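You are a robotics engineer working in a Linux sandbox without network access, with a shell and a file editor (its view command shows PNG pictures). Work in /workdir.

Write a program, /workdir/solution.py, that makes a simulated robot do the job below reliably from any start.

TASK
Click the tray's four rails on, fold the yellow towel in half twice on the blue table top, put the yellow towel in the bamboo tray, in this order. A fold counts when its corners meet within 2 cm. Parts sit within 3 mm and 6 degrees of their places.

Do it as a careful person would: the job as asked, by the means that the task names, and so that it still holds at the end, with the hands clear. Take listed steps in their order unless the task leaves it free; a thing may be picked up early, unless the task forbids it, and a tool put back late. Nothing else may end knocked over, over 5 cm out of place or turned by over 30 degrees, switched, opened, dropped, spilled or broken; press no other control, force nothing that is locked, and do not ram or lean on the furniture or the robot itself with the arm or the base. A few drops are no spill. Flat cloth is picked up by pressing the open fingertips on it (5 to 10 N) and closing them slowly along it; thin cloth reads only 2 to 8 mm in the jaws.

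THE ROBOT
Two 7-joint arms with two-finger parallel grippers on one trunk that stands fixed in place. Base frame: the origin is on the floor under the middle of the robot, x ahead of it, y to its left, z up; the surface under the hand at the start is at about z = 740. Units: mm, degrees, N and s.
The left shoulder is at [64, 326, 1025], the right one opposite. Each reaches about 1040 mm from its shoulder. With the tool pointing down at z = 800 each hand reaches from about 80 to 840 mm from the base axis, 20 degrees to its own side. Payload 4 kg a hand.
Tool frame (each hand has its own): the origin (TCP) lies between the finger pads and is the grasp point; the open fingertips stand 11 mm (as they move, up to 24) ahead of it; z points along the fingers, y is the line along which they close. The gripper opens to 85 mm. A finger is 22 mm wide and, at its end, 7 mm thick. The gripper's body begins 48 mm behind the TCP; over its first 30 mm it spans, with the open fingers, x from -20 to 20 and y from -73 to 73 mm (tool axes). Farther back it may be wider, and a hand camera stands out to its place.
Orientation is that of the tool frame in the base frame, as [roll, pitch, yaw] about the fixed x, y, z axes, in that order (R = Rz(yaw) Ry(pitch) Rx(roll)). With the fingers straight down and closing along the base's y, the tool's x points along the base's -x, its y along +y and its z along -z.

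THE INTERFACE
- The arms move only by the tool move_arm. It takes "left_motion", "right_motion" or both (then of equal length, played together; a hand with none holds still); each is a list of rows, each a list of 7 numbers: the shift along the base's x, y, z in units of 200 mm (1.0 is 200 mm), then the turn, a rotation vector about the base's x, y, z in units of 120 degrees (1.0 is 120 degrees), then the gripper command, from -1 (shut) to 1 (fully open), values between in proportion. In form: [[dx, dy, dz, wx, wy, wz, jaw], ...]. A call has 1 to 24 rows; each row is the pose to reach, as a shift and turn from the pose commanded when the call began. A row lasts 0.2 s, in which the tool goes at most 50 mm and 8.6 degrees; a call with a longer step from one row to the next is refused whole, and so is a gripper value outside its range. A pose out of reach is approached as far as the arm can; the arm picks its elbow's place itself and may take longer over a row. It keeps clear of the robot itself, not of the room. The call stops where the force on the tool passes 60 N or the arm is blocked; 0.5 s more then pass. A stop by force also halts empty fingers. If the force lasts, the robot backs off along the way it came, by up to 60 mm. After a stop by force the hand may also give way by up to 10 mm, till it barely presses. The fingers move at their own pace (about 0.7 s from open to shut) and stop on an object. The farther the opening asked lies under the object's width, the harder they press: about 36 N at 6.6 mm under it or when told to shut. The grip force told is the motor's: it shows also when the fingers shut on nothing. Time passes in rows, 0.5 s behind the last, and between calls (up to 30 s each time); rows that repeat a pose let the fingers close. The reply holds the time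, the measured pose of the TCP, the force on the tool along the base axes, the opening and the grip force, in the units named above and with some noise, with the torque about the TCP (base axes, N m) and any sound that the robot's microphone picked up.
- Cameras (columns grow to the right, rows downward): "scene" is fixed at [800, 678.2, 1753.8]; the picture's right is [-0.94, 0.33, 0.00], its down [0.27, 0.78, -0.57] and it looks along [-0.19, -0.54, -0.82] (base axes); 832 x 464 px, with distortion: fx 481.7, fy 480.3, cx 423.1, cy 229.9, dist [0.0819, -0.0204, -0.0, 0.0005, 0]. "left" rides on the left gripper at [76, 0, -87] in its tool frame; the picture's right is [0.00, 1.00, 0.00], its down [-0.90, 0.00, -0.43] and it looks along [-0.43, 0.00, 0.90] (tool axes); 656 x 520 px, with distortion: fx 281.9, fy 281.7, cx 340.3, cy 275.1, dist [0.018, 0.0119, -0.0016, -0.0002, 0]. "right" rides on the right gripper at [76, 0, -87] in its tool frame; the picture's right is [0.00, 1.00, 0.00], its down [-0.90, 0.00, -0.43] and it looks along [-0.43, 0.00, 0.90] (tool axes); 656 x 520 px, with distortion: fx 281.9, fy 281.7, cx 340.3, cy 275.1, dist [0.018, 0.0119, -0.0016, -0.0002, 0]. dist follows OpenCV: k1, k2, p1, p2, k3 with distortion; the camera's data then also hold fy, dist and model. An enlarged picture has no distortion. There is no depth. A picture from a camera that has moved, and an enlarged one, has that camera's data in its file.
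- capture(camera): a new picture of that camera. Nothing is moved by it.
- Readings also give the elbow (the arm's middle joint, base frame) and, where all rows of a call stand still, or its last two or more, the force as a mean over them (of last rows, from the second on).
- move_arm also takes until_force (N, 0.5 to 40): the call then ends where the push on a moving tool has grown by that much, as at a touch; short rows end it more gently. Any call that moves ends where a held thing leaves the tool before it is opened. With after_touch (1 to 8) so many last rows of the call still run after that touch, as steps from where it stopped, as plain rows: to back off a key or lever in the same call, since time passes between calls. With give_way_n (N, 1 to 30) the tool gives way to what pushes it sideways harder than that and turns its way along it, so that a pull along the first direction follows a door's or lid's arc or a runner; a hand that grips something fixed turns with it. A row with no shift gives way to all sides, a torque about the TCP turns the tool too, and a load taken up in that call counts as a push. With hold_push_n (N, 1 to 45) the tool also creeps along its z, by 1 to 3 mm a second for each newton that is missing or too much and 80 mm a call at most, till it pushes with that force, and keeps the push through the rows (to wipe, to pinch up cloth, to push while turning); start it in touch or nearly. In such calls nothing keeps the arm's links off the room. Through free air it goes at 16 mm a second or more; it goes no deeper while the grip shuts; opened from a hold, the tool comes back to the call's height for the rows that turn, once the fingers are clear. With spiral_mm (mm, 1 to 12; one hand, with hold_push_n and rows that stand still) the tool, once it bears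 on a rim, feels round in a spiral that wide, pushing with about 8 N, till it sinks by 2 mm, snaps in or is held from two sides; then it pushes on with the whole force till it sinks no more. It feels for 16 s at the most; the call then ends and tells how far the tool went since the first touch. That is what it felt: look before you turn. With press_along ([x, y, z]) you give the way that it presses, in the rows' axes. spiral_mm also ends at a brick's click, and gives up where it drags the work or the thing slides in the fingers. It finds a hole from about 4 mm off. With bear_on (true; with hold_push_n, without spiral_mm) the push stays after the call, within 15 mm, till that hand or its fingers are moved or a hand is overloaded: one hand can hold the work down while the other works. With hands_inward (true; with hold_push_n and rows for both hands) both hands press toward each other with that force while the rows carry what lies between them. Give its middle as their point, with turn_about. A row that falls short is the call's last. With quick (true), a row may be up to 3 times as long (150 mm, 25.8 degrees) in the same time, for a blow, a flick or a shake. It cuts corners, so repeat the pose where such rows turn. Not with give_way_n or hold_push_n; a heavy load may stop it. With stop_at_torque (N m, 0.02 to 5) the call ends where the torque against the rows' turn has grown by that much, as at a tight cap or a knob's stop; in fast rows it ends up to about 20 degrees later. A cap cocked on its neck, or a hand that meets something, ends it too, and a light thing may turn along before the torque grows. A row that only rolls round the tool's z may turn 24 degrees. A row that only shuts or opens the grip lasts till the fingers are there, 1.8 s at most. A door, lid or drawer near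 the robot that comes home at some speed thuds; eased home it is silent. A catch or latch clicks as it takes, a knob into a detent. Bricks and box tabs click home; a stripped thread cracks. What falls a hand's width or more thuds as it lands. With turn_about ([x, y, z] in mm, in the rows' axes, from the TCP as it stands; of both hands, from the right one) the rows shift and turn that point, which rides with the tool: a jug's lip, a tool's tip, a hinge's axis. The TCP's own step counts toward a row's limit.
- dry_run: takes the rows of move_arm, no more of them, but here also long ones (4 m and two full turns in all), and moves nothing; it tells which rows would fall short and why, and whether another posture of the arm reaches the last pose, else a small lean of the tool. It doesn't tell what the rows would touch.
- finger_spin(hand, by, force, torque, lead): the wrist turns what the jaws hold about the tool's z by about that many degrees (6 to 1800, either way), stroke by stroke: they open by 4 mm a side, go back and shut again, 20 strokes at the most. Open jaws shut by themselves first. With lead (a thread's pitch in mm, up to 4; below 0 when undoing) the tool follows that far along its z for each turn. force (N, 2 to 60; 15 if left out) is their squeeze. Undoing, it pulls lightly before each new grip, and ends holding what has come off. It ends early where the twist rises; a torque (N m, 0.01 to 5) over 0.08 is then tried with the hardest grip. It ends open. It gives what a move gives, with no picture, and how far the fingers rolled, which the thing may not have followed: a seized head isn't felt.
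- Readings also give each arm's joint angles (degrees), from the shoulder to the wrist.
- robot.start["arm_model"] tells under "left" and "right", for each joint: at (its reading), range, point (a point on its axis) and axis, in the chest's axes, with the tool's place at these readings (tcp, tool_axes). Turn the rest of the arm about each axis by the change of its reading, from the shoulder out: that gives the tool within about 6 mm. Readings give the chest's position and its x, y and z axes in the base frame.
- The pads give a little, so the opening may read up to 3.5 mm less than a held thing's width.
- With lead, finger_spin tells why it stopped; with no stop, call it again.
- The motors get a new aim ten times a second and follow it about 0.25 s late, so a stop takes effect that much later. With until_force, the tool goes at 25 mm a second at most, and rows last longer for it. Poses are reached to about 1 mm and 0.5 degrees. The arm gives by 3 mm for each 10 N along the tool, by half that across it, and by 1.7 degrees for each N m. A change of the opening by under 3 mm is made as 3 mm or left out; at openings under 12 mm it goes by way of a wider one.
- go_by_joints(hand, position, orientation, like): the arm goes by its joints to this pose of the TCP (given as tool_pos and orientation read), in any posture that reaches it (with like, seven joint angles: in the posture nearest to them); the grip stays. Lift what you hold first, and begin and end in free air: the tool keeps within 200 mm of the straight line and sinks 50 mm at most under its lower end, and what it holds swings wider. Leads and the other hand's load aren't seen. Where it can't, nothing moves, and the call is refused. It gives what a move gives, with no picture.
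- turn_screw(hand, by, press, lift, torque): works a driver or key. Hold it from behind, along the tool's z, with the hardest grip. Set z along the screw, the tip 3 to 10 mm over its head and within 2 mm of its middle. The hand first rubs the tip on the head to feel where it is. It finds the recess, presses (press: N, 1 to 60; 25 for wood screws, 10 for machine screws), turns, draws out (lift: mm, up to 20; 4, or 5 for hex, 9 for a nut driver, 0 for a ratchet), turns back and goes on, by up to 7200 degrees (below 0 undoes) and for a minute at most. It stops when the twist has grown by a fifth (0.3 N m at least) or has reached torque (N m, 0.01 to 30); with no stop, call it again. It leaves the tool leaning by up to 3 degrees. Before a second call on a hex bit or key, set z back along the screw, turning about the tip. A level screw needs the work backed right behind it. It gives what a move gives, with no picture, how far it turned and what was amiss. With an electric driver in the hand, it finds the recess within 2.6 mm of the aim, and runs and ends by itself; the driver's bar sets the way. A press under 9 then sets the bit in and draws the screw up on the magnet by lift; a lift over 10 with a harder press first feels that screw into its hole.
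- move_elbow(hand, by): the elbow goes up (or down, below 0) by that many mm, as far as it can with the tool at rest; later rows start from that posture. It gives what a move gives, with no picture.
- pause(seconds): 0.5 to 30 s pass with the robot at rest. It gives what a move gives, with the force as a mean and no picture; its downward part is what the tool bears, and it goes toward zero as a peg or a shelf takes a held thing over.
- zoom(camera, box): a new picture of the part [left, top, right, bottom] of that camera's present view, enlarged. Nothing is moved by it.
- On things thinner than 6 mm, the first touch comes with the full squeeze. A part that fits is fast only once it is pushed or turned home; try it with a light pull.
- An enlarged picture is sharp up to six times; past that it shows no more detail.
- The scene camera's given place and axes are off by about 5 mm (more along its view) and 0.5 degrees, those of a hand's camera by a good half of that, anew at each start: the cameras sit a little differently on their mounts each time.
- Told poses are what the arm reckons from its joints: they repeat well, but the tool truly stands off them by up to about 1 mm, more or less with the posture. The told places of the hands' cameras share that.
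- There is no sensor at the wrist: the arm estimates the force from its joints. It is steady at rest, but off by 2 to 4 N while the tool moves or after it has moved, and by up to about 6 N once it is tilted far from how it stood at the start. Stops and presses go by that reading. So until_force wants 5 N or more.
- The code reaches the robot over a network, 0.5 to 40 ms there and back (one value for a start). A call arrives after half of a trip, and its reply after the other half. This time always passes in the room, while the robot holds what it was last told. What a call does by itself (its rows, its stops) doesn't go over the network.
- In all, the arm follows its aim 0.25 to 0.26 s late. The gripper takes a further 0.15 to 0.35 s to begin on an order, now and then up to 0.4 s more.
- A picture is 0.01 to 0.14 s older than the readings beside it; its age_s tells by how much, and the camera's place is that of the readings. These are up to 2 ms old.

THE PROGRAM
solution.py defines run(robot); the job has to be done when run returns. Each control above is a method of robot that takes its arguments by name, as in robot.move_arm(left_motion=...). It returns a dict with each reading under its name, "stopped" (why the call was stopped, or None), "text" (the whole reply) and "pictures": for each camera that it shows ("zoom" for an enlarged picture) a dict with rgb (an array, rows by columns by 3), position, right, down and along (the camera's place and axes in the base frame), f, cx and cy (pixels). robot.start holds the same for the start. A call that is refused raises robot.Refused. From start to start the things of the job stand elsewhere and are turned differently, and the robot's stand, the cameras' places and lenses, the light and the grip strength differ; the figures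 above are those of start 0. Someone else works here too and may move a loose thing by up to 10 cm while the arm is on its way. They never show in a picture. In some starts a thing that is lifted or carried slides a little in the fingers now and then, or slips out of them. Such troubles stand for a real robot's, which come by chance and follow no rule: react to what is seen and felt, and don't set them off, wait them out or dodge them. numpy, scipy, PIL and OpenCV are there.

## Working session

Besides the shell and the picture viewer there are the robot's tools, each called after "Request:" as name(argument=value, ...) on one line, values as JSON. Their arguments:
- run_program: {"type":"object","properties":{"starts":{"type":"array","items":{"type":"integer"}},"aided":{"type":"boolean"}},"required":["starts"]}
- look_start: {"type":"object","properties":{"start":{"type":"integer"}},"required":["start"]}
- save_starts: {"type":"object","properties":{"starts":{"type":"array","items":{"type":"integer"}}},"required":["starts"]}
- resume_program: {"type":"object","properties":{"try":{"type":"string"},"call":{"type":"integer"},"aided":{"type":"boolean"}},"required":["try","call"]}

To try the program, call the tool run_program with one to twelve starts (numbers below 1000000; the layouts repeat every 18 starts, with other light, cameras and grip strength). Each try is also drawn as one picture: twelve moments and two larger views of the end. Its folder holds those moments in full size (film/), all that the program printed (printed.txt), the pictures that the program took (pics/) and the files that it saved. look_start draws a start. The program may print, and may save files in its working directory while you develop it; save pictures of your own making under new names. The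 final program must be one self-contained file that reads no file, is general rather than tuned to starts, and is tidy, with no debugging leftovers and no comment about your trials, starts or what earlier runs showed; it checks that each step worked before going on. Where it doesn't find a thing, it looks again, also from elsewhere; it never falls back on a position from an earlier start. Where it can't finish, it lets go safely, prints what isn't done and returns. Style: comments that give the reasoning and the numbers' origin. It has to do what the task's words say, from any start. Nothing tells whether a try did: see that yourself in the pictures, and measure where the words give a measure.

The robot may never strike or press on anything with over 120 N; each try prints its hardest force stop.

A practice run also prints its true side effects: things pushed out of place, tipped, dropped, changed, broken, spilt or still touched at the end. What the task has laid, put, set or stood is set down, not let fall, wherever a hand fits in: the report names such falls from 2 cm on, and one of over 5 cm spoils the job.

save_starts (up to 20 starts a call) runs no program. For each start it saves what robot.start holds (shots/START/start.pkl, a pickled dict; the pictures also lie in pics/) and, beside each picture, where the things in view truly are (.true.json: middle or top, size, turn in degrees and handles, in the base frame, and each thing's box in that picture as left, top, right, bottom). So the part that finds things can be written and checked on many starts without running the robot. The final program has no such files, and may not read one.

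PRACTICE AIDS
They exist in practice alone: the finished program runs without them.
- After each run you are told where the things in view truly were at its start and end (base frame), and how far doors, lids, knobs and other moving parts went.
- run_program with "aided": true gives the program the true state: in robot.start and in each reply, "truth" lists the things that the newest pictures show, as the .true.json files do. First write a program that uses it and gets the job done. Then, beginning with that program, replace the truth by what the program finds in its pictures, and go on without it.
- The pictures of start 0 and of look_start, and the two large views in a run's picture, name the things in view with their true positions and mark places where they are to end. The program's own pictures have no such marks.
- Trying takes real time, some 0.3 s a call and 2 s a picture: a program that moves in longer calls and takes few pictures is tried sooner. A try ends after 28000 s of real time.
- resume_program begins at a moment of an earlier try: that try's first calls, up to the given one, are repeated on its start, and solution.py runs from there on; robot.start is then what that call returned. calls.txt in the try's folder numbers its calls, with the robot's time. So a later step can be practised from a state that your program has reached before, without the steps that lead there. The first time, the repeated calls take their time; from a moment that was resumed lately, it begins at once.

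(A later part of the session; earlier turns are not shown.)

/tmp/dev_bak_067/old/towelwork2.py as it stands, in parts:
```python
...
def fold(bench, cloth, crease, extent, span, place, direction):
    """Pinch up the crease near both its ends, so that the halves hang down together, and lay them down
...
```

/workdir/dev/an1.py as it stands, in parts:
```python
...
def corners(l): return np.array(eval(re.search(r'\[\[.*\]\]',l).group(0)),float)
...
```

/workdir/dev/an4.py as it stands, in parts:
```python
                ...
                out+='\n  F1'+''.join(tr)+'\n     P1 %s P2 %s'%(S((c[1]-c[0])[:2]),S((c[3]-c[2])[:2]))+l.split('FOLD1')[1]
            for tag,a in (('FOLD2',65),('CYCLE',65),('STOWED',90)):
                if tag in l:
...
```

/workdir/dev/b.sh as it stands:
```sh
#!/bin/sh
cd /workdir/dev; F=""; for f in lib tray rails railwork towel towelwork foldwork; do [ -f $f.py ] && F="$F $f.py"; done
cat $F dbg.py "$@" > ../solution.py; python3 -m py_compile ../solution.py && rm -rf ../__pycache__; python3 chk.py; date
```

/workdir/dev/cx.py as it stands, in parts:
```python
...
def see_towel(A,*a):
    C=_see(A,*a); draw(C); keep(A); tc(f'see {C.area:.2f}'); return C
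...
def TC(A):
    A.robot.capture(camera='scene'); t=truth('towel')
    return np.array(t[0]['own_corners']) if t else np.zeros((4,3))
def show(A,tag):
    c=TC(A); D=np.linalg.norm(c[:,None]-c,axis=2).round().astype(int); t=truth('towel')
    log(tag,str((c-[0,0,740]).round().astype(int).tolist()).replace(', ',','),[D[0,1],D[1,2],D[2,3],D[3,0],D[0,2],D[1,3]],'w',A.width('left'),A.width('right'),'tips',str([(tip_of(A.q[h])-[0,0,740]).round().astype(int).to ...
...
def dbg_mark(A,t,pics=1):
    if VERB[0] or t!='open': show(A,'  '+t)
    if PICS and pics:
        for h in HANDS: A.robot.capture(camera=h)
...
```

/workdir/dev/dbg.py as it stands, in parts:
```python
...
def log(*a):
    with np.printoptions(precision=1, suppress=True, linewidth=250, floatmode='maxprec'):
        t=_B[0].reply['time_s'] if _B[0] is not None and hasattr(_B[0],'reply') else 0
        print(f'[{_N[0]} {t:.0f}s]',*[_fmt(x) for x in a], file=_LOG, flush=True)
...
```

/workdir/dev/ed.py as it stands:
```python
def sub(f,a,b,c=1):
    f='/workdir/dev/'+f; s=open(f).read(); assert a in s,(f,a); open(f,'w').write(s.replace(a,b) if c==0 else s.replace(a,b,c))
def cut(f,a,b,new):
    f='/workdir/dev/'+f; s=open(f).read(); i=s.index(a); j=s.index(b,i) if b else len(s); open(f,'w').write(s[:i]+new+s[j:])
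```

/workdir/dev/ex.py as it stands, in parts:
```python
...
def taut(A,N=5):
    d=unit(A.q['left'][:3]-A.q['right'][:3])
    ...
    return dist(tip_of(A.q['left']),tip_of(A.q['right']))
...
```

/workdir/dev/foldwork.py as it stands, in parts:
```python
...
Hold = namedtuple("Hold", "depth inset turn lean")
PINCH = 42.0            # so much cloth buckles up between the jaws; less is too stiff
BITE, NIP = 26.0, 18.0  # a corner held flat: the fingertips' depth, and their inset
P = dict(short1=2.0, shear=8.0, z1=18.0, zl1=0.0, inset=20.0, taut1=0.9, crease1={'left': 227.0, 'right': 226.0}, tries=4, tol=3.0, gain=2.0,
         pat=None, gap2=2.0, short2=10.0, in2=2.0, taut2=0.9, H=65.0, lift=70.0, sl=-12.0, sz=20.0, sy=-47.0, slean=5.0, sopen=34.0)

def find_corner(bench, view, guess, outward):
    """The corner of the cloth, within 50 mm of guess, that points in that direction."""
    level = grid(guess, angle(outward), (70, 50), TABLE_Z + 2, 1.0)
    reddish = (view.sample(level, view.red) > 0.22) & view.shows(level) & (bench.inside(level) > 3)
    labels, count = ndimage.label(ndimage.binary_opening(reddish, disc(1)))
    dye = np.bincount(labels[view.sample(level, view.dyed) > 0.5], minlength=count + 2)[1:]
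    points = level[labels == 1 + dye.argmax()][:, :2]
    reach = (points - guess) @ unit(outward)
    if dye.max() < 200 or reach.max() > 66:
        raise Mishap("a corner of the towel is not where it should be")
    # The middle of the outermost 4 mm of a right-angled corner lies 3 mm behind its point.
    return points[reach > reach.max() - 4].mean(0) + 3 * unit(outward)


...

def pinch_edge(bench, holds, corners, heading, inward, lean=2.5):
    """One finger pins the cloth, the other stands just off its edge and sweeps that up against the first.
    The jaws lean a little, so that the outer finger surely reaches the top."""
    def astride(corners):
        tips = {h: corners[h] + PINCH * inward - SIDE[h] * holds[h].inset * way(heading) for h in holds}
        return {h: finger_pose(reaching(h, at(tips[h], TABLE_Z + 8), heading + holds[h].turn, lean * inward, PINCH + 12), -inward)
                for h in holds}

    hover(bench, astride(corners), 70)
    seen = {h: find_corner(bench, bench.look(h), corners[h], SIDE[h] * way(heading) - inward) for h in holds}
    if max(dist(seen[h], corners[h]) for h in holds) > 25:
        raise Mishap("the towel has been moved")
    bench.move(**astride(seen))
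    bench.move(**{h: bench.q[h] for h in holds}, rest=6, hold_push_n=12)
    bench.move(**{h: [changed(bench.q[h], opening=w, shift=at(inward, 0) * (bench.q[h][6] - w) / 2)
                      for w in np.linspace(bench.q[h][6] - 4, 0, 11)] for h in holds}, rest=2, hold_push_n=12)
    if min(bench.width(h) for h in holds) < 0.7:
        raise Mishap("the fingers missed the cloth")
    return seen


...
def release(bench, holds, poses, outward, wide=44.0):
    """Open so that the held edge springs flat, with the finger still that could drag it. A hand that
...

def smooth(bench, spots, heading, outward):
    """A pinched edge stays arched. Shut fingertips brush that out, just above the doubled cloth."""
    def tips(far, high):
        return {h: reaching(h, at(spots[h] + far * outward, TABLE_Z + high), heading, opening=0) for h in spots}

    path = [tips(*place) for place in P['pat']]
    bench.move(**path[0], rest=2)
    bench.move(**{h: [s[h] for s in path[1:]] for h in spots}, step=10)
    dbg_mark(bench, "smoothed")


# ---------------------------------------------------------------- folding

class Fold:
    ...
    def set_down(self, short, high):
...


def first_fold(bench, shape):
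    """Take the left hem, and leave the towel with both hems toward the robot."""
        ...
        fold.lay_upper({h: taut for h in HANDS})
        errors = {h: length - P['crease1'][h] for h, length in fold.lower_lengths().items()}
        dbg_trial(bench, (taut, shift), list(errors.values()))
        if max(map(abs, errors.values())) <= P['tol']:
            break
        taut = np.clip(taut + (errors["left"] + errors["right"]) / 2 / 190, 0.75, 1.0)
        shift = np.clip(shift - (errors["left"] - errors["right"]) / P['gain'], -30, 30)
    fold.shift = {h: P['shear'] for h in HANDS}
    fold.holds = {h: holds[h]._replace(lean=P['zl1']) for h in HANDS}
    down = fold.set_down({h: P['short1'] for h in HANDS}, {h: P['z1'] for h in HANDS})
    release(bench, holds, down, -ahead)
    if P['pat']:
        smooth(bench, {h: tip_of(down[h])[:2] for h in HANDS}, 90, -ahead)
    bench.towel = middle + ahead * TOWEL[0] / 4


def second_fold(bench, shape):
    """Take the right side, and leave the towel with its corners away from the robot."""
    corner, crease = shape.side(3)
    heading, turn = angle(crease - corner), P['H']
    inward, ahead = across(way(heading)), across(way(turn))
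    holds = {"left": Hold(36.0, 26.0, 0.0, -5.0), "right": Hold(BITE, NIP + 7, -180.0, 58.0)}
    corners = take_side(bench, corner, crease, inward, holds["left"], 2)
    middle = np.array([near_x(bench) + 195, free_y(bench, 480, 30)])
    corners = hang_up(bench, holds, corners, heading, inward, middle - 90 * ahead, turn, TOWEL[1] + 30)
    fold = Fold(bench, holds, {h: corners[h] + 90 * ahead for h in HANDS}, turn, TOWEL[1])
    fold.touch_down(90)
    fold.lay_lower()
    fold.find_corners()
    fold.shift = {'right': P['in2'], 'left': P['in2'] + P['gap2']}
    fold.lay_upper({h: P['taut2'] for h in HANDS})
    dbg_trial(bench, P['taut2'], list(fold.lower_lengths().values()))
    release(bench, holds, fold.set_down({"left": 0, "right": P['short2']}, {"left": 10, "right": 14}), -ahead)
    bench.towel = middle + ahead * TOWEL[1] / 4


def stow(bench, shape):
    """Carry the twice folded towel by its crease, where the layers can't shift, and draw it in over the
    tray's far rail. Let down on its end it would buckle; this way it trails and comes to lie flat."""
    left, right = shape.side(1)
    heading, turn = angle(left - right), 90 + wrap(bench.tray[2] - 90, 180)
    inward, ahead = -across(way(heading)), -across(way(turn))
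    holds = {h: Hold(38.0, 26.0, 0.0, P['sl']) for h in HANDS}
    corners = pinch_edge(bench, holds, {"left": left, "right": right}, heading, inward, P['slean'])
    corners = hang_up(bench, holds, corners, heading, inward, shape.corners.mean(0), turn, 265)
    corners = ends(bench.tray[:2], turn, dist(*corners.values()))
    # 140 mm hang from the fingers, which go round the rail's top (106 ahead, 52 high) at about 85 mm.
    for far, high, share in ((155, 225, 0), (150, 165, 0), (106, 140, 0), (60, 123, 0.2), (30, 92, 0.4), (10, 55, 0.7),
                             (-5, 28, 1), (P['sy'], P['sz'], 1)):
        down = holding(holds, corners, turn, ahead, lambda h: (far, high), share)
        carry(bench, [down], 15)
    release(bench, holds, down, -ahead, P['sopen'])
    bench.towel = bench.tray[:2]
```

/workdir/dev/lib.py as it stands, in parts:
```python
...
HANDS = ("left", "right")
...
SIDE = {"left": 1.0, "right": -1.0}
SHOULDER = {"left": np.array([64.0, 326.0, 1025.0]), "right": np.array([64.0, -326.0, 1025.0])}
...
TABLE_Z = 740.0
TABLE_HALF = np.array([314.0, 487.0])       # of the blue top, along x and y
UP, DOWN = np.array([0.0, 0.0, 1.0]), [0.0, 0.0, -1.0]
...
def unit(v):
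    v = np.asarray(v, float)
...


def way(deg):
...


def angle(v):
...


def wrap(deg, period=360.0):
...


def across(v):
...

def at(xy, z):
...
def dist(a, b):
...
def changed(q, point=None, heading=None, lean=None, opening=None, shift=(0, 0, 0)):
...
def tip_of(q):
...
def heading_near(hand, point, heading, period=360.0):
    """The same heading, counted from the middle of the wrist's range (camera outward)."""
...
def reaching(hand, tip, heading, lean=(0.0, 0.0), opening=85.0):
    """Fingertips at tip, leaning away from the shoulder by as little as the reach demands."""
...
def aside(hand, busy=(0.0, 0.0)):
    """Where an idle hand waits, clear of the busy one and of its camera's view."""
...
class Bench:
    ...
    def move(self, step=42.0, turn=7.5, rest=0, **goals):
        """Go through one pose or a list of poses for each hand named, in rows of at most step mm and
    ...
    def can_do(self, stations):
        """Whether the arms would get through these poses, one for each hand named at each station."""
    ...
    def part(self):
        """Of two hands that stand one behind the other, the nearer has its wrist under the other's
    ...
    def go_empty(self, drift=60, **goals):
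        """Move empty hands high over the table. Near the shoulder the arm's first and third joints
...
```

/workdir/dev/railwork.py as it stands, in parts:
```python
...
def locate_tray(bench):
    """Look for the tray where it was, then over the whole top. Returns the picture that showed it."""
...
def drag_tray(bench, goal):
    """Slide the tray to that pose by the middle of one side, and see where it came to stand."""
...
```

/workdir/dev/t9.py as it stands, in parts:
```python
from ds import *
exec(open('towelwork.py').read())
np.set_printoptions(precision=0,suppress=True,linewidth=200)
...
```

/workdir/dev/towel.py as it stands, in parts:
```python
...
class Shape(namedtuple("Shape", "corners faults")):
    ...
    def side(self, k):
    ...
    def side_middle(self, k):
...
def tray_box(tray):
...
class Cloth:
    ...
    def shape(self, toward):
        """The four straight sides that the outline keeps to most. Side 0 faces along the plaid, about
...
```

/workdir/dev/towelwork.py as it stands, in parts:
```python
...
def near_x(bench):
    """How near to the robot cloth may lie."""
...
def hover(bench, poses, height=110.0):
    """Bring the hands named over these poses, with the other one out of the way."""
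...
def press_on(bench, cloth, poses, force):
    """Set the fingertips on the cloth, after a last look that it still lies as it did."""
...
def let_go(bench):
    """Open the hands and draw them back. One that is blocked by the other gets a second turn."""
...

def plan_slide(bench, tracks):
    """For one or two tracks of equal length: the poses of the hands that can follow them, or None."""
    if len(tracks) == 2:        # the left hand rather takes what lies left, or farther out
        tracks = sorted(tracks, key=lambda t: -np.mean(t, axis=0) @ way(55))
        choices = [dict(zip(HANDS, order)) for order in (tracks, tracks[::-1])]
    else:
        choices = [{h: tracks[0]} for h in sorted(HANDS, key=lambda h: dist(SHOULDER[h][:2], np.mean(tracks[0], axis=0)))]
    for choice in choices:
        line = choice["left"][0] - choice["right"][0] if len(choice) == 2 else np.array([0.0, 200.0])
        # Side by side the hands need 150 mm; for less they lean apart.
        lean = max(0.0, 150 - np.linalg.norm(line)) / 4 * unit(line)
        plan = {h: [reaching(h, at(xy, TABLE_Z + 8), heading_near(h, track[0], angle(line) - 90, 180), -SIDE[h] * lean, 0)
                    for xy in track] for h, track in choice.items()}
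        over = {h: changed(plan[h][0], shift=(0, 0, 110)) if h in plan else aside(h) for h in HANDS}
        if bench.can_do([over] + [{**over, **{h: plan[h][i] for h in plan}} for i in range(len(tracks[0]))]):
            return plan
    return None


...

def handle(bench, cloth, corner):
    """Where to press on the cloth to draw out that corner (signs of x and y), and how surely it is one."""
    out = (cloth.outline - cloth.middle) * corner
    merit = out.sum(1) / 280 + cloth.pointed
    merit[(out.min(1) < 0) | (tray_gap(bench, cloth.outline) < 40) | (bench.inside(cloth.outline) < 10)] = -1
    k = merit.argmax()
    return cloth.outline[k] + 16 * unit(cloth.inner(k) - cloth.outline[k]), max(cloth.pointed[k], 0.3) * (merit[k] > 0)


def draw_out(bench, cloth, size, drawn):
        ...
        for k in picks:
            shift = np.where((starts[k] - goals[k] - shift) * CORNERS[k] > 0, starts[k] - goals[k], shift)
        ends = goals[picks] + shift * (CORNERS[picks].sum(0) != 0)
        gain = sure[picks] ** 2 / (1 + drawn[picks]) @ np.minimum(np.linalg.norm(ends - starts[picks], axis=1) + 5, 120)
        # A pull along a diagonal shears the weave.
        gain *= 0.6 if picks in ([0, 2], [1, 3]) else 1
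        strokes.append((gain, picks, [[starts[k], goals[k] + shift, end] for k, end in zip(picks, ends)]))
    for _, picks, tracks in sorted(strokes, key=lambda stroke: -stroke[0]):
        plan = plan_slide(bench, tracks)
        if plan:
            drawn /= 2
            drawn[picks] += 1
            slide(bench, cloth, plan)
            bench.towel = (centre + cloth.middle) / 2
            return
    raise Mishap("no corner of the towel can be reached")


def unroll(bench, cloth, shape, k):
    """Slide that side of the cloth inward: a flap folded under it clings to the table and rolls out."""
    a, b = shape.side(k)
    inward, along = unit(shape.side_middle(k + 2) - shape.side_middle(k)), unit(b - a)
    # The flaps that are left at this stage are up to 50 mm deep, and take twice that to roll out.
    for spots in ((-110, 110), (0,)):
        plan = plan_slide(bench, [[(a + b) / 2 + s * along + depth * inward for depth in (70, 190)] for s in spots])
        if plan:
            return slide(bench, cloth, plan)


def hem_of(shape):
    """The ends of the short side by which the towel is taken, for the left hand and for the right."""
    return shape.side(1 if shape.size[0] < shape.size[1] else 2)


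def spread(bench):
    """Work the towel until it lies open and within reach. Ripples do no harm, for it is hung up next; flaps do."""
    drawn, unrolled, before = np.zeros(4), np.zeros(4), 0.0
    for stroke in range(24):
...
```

View /workdir/pics/m.png

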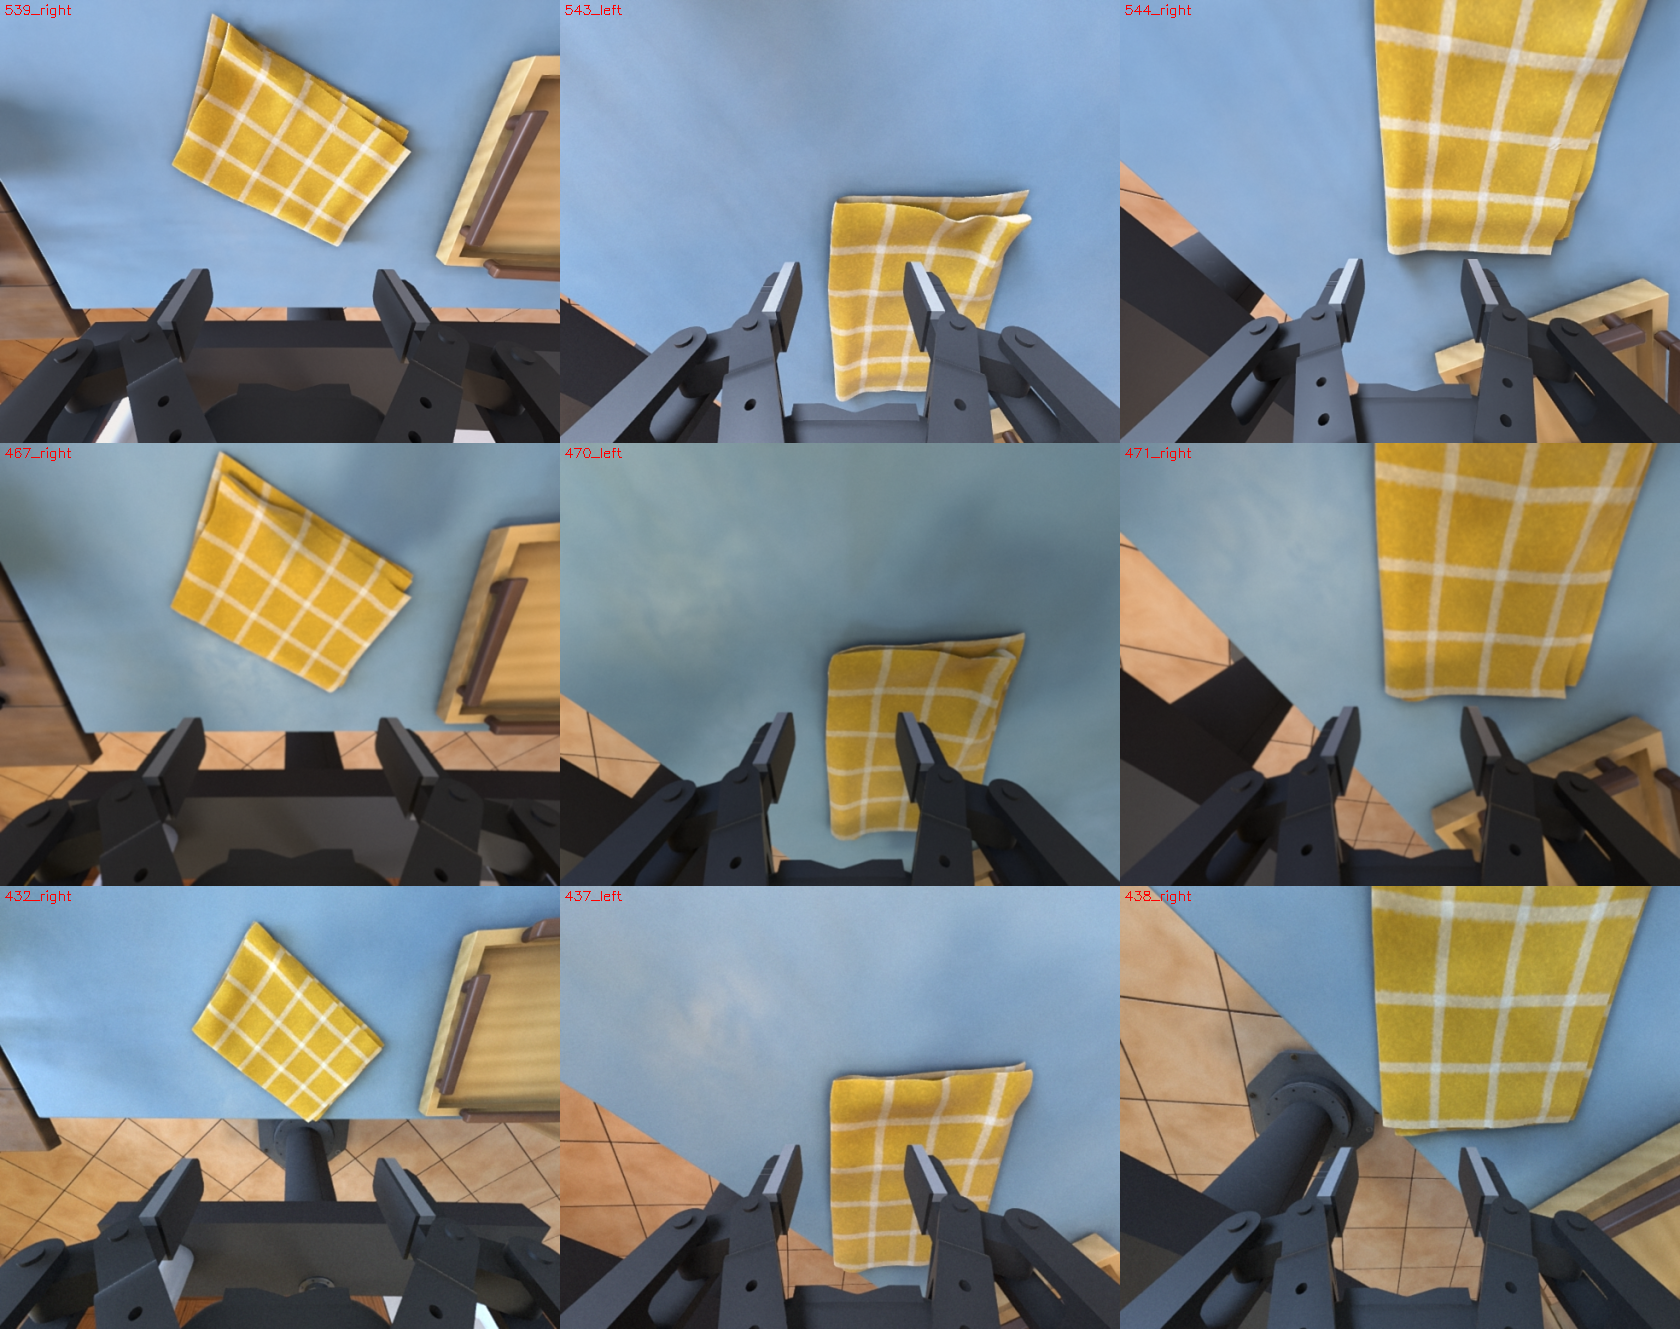

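```bash
cd /workdir/dev; cp -r /workdir/dev /workdir/dev_071; cat > /tmp/e.py <<'EOF'
exec(open('/workdir/dev/ed.py').read())
# --- spreading: lift the tucked side
cut('towelwork.py','def plan_slide(','def handle(','''def plan_stroke(bench, tracks, heading=None, opening=0.0):
    """For one or two tracks of the fingertips: the poses of the hands that can follow them, or None."""
    if len(tracks) == 2:        # the left hand rather takes what lies left, or farther out
        tracks = sorted(tracks, key=lambda t: -np.mean(t, axis=0)[:2] @ way(55))
        choices = [dict(zip(HANDS, order)) for order in (tracks, tracks[::-1])]
    else:
        choices = [{h: tracks[0]} for h in sorted(HANDS, key=lambda h: dist(SHOULDER[h], np.mean(tracks[0], axis=0)))]
    for choice in choices:
        line = (choice["left"][0] - choice["right"][0])[:2] if len(choice) == 2 else np.array([0.0, 200.0])
        turn = angle(line) - 90 if heading is None else heading
        # Side by side the hands need 150 mm; for less they lean apart.
        lean = max(0.0, 150 - np.linalg.norm(line)) / 4 * unit(line)
        plan = {h: [reaching(h, tip, heading_near(h, track[0], turn, 180), -SIDE[h] * lean, opening) for tip in track]
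                for h, track in choice.items()}
        over = {h: changed(plan[h][0], shift=(0, 0, 110)) if h in plan else aside(h) for h in HANDS}
        if bench.can_do([over] + [{**over, **{h: plan[h][i] for h in plan}} for i in range(len(tracks[0]))]):
            return plan
    return None


def end_stroke(bench, plan):
    bench.move(**{h: changed(plan[h][-1], shift=80 * UP) for h in plan})
    bench.part()
    bench.move(**{h: changed(bench.q[h], opening=85) for h in plan})


def slide(bench, cloth, plan):
    """Press shut fingertips on the cloth with 7 N and slide them along. A pinch near a corner would
    curl it for good; a fingertip just slips once the cloth is taut."""
    press_on(bench, cloth, {h: plan[h][0] for h in plan}, 7)
    bench.move(**{h: [changed(q, shift=(bench.q[h][2] - plan[h][0][2]) * UP) for q in plan[h][1:]] for h in plan},
               step=12, hold_push_n=7, press_along=DOWN)
    end_stroke(bench, plan)


''')
sub('towelwork.py','plan = plan_slide(bench, tracks)\n        if plan:\n            drawn','plan = plan_stroke(bench, [[at(xy, TABLE_Z + 8) for xy in track] for track in tracks])\n        if plan:\n            drawn')
cut('towelwork.py','def unroll(','def hem_of(','''def unroll(bench, cloth, shape, k):
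    """Pinch the cloth up behind that side, so that a flap folded under it hangs free, and lay it down
    trailing. The flaps that are left at this stage are up to 50 mm deep."""
    a, b = shape.side(k)
    inward, along = unit(shape.side_middle(k + 2) - shape.side_middle(k)), unit(b - a)
    for spots in ((-110, 110), (0,)):
        plan = plan_stroke(bench, [[at((a + b) / 2 + s * along + depth * inward, TABLE_Z + high)
                                    for depth, high in ((80, 8), (85, 115), (215, 16))] for s in spots], angle(along), 50)
        if plan:
            press_on(bench, cloth, {h: plan[h][0] for h in plan}, 8)
            bench.move(**{h: [changed(bench.q[h], opening=w) for w in np.linspace(45, 0, 9)] for h in plan},
                       rest=2, hold_push_n=8, press_along=DOWN)
            bench.move(**{h: [changed(q, opening=0) for q in plan[h][1:]] for h in plan}, step=15)
            dbg_mark(bench, "unrolled", 0)
            bench.move(**{h: plan[h][-1] for h in plan})
            return end_stroke(bench, plan)


''')
# --- folds
cut('foldwork.py','P = dict(','def find_corner',"""P = dict(short1={'left': 4.0, 'right': 14.0}, shear=6.0, z1=35.0, inset=20.0, taut1=0.9, crease1={'left': 224.5, 'right': 228.5}, tries=4, tol=3.0, gain=2.0,
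         gap2=2.0, short2=6.0, in2=2.0, taut2=0.9, H=65.0, lift=70.0, sl=-12.0, sz=20.0, slean=5.0, sdeep=42.0, sin={'left': 26.0, 'right': 26.0})


""")
sub('foldwork.py','def pinch_edge(bench, holds, corners, heading, inward, lean=2.5):','def pinch_edge(bench, holds, corners, heading, inward, lean=2.5, PINCH=PINCH):')
cut('foldwork.py','def smooth(','# ---------------------------------------------------------------- folding','')
sub('foldwork.py',"""    fold.holds = {h: holds[h]._replace(lean=P['zl1']) for h in HANDS}
    down = fold.set_down({h: P['short1'] for h in HANDS}, {h: P['z1'] for h in HANDS})
    release(bench, holds, down, -ahead)
    if P['pat']:
        smooth(bench, {h: tip_of(down[h])[:2] for h in HANDS}, 90, -ahead)
""","""    release(bench, holds, fold.set_down(P['short1'], {h: P['z1'] for h in HANDS}), -ahead)
""")
sub('foldwork.py','near_x(bench) + 195','near_x(bench) + 210')
sub('foldwork.py',"Hold(38.0, 26.0, 0.0, P['sl'])","Hold(P['sdeep'] - 4, P['sin'][h], 0.0, P['sl'])")
sub('foldwork.py',"heading, inward, P['slean'])","heading, inward, P['slean'], P['sdeep'])")
sub('foldwork.py',"(P['sy'], P['sz'], 1)","(P['sdeep'] - 89, P['sz'], 1)")
sub('foldwork.py',"P['sopen'])","P['sdeep'] - 8)")
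EOF
python3 /tmp/e.py; cat ed.py
cat > x5.py <<'EOF'
def park(A):
    drag_tray(A,np.array([max(A.table[0]-TABLE_HALF[0]+130,450),-290,A.tray[2]+wrap(90-A.tray[2],180)]))
def st1(A,S):
    first_fold(A,S)
def dab(A,spots,heading,z,force,opening=0):
    q={h:reaching(h,at(spots[h],z),heading,opening=opening) for h in spots}
    A.move(**{h:[changed(A.q[h],shift=(0,0,max(0,z+55-A.q[h][2]))),changed(q[h],shift=30*UP),q[h]] for h in q},step=20)
    A.move(**{h:A.q[h] for h in q},rest=5,hold_push_n=force,press_along=DOWN)
def iron1(A,S):
    a,b=S.side(0); al=unit(b-a); inw=across(al); L=dist(a,b)
    for i,d in enumerate((42,70,112)):
        sp={'right':a+al*d+inw*14,'left':a+al*(L-154+d)+inw*14} if i<2 else {'right':a+al*(L/2-85)+inw*14,'left':a+al*(L/2+85)+inw*14}
        if i==2: break
        if i==0: hover(A,{h:reaching(h,at(sp[h],750),angle(al)-90,opening=52) for h in sp},60)
        dab(A,sp,angle(al)-90,746,12,52)
    sp={'right':a+al*112+inw*14,'left':a+al*(L-42)+inw*14}; dab(A,sp,angle(al)-90,746,12,52)
    A.move(**{h:changed(A.q[h],shift=80*UP) for h in HANDS}); A.move(**{h:changed(A.q[h],opening=85) for h in HANDS})
def st2(A):
    C=see_towel(A,360); S=C.shape(0); log('FOLD1',S.lengths,S.faults,S.skew)
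    if P.get('iron1'):
        iron1(A,S); C=see_towel(A,360); S=C.shape(0); log('IRON1',S.lengths,S.faults,S.skew)
    second_fold(A,S)
def probe(A,S):
    c=TC(A).mean(0)[:2]; cr=S.corners[3]; A.go_empty(left=aside('left'))
    def off(tag): A.move(right=changed(A.q['right'],shift=70*UP)); show(A,tag); log('PROBE',tag)
    p=c+[-40,35]; hover(A,{'right':reaching('right',at(p,770),0,opening=0)},80)
    dab(A,{'right':cr+[16,22]},0,762,12); off('dab')
    dab(A,{'right':p},0,762,5); A.move(right=changed(A.q['right'],shift=(10,0,0)),step=3,hold_push_n=5,press_along=DOWN); off('x+10')
    dab(A,{'right':p},0,762,5); A.move(right=changed(A.q['right'],shift=(0,8,0)),step=3,hold_push_n=5,press_along=DOWN); off('y+8')
def st3(A):
    C=see_towel(A,300); S=C.shape(P['H']); log('FOLD2',S.lengths,S.faults,S.skew,S.corners)
    locate_tray(A); park(A)
    C=see_towel(A,300)
    stow(A,C.shape(P['H']))
    C=see_towel(A,300); S=C.shape(0); log('STOWED',S.lengths,S.faults,S.corners.mean(0),A.tray)
    if P.get('probe'): probe(A,S)
def towel_stage(A):
    if tray_box(A.tray)[:,1].max()>-225:
        drag_tray(A,np.array([min(A.tray[0],600),-345,A.tray[2]-wrap(A.tray[2],180)]))
    while 1:
        C,S=spread(A); log('SPREAD',S.lengths,S.faults,S.skew)
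        try: st1(A,S); st2(A); st3(A); return
        except Mishap as e:
            log('MISHAP',_tb.format_exc()[-430:].replace('\n',' '))
            if A.reply['time_s']>P.get('until',0): raise
            let_go(A)
EOF
cat > var.py <<'EOF'
COMMON=dict(until=500,probe=1)
_S=[dict(sdeep=54.,slean=7.),dict(slean=9.,sin={'left':26.,'right':38.}),dict(sdeep=50.,slean=7.,sin={'left':22.,'right':48.})]
VARIANTS=[dict(_S[i%3],iron1=i%2) for i in range(6)]
EOF
python3 - <<'EOF'
exec(open('/workdir/dev/ed.py').read())
sub('an4.py',"            for tag,a in (","            if 'IRON1' in l:\n                c=C(L[i-1])[order]; out+='\\n  ir P1 %s P2 %s'%(S((c[1]-c[0])[:2]),S((c[3]-c[2])[:2]))+l.split('IRON1')[1]+' top '+[x for x in L[:i] if ' see ' in x][-2][-4:]+L[i-1][-4:]\n            if 'pinched' in l and order: out+=' w'+l.split(' w ')[1].split(' tips')[0]\n            for tag,a in (('PROBE',90),")
EOF
./b.sh cx.py x5.py var.py m3.py
```

```text
def sub(f,a,b,c=1):
    f='/workdir/dev/'+f; s=open(f).read(); assert a in s,(f,a); open(f,'w').write(s.replace(a,b) if c==0 else s.replace(a,b,c))
def cut(f,a,b,new):
    f='/workdir/dev/'+f; s=open(f).read(); i=s.index(a); j=s.index(b,i) if b else len(s); open(f,'w').write(s[:i]+new+s[j:])
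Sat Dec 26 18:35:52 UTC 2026
```

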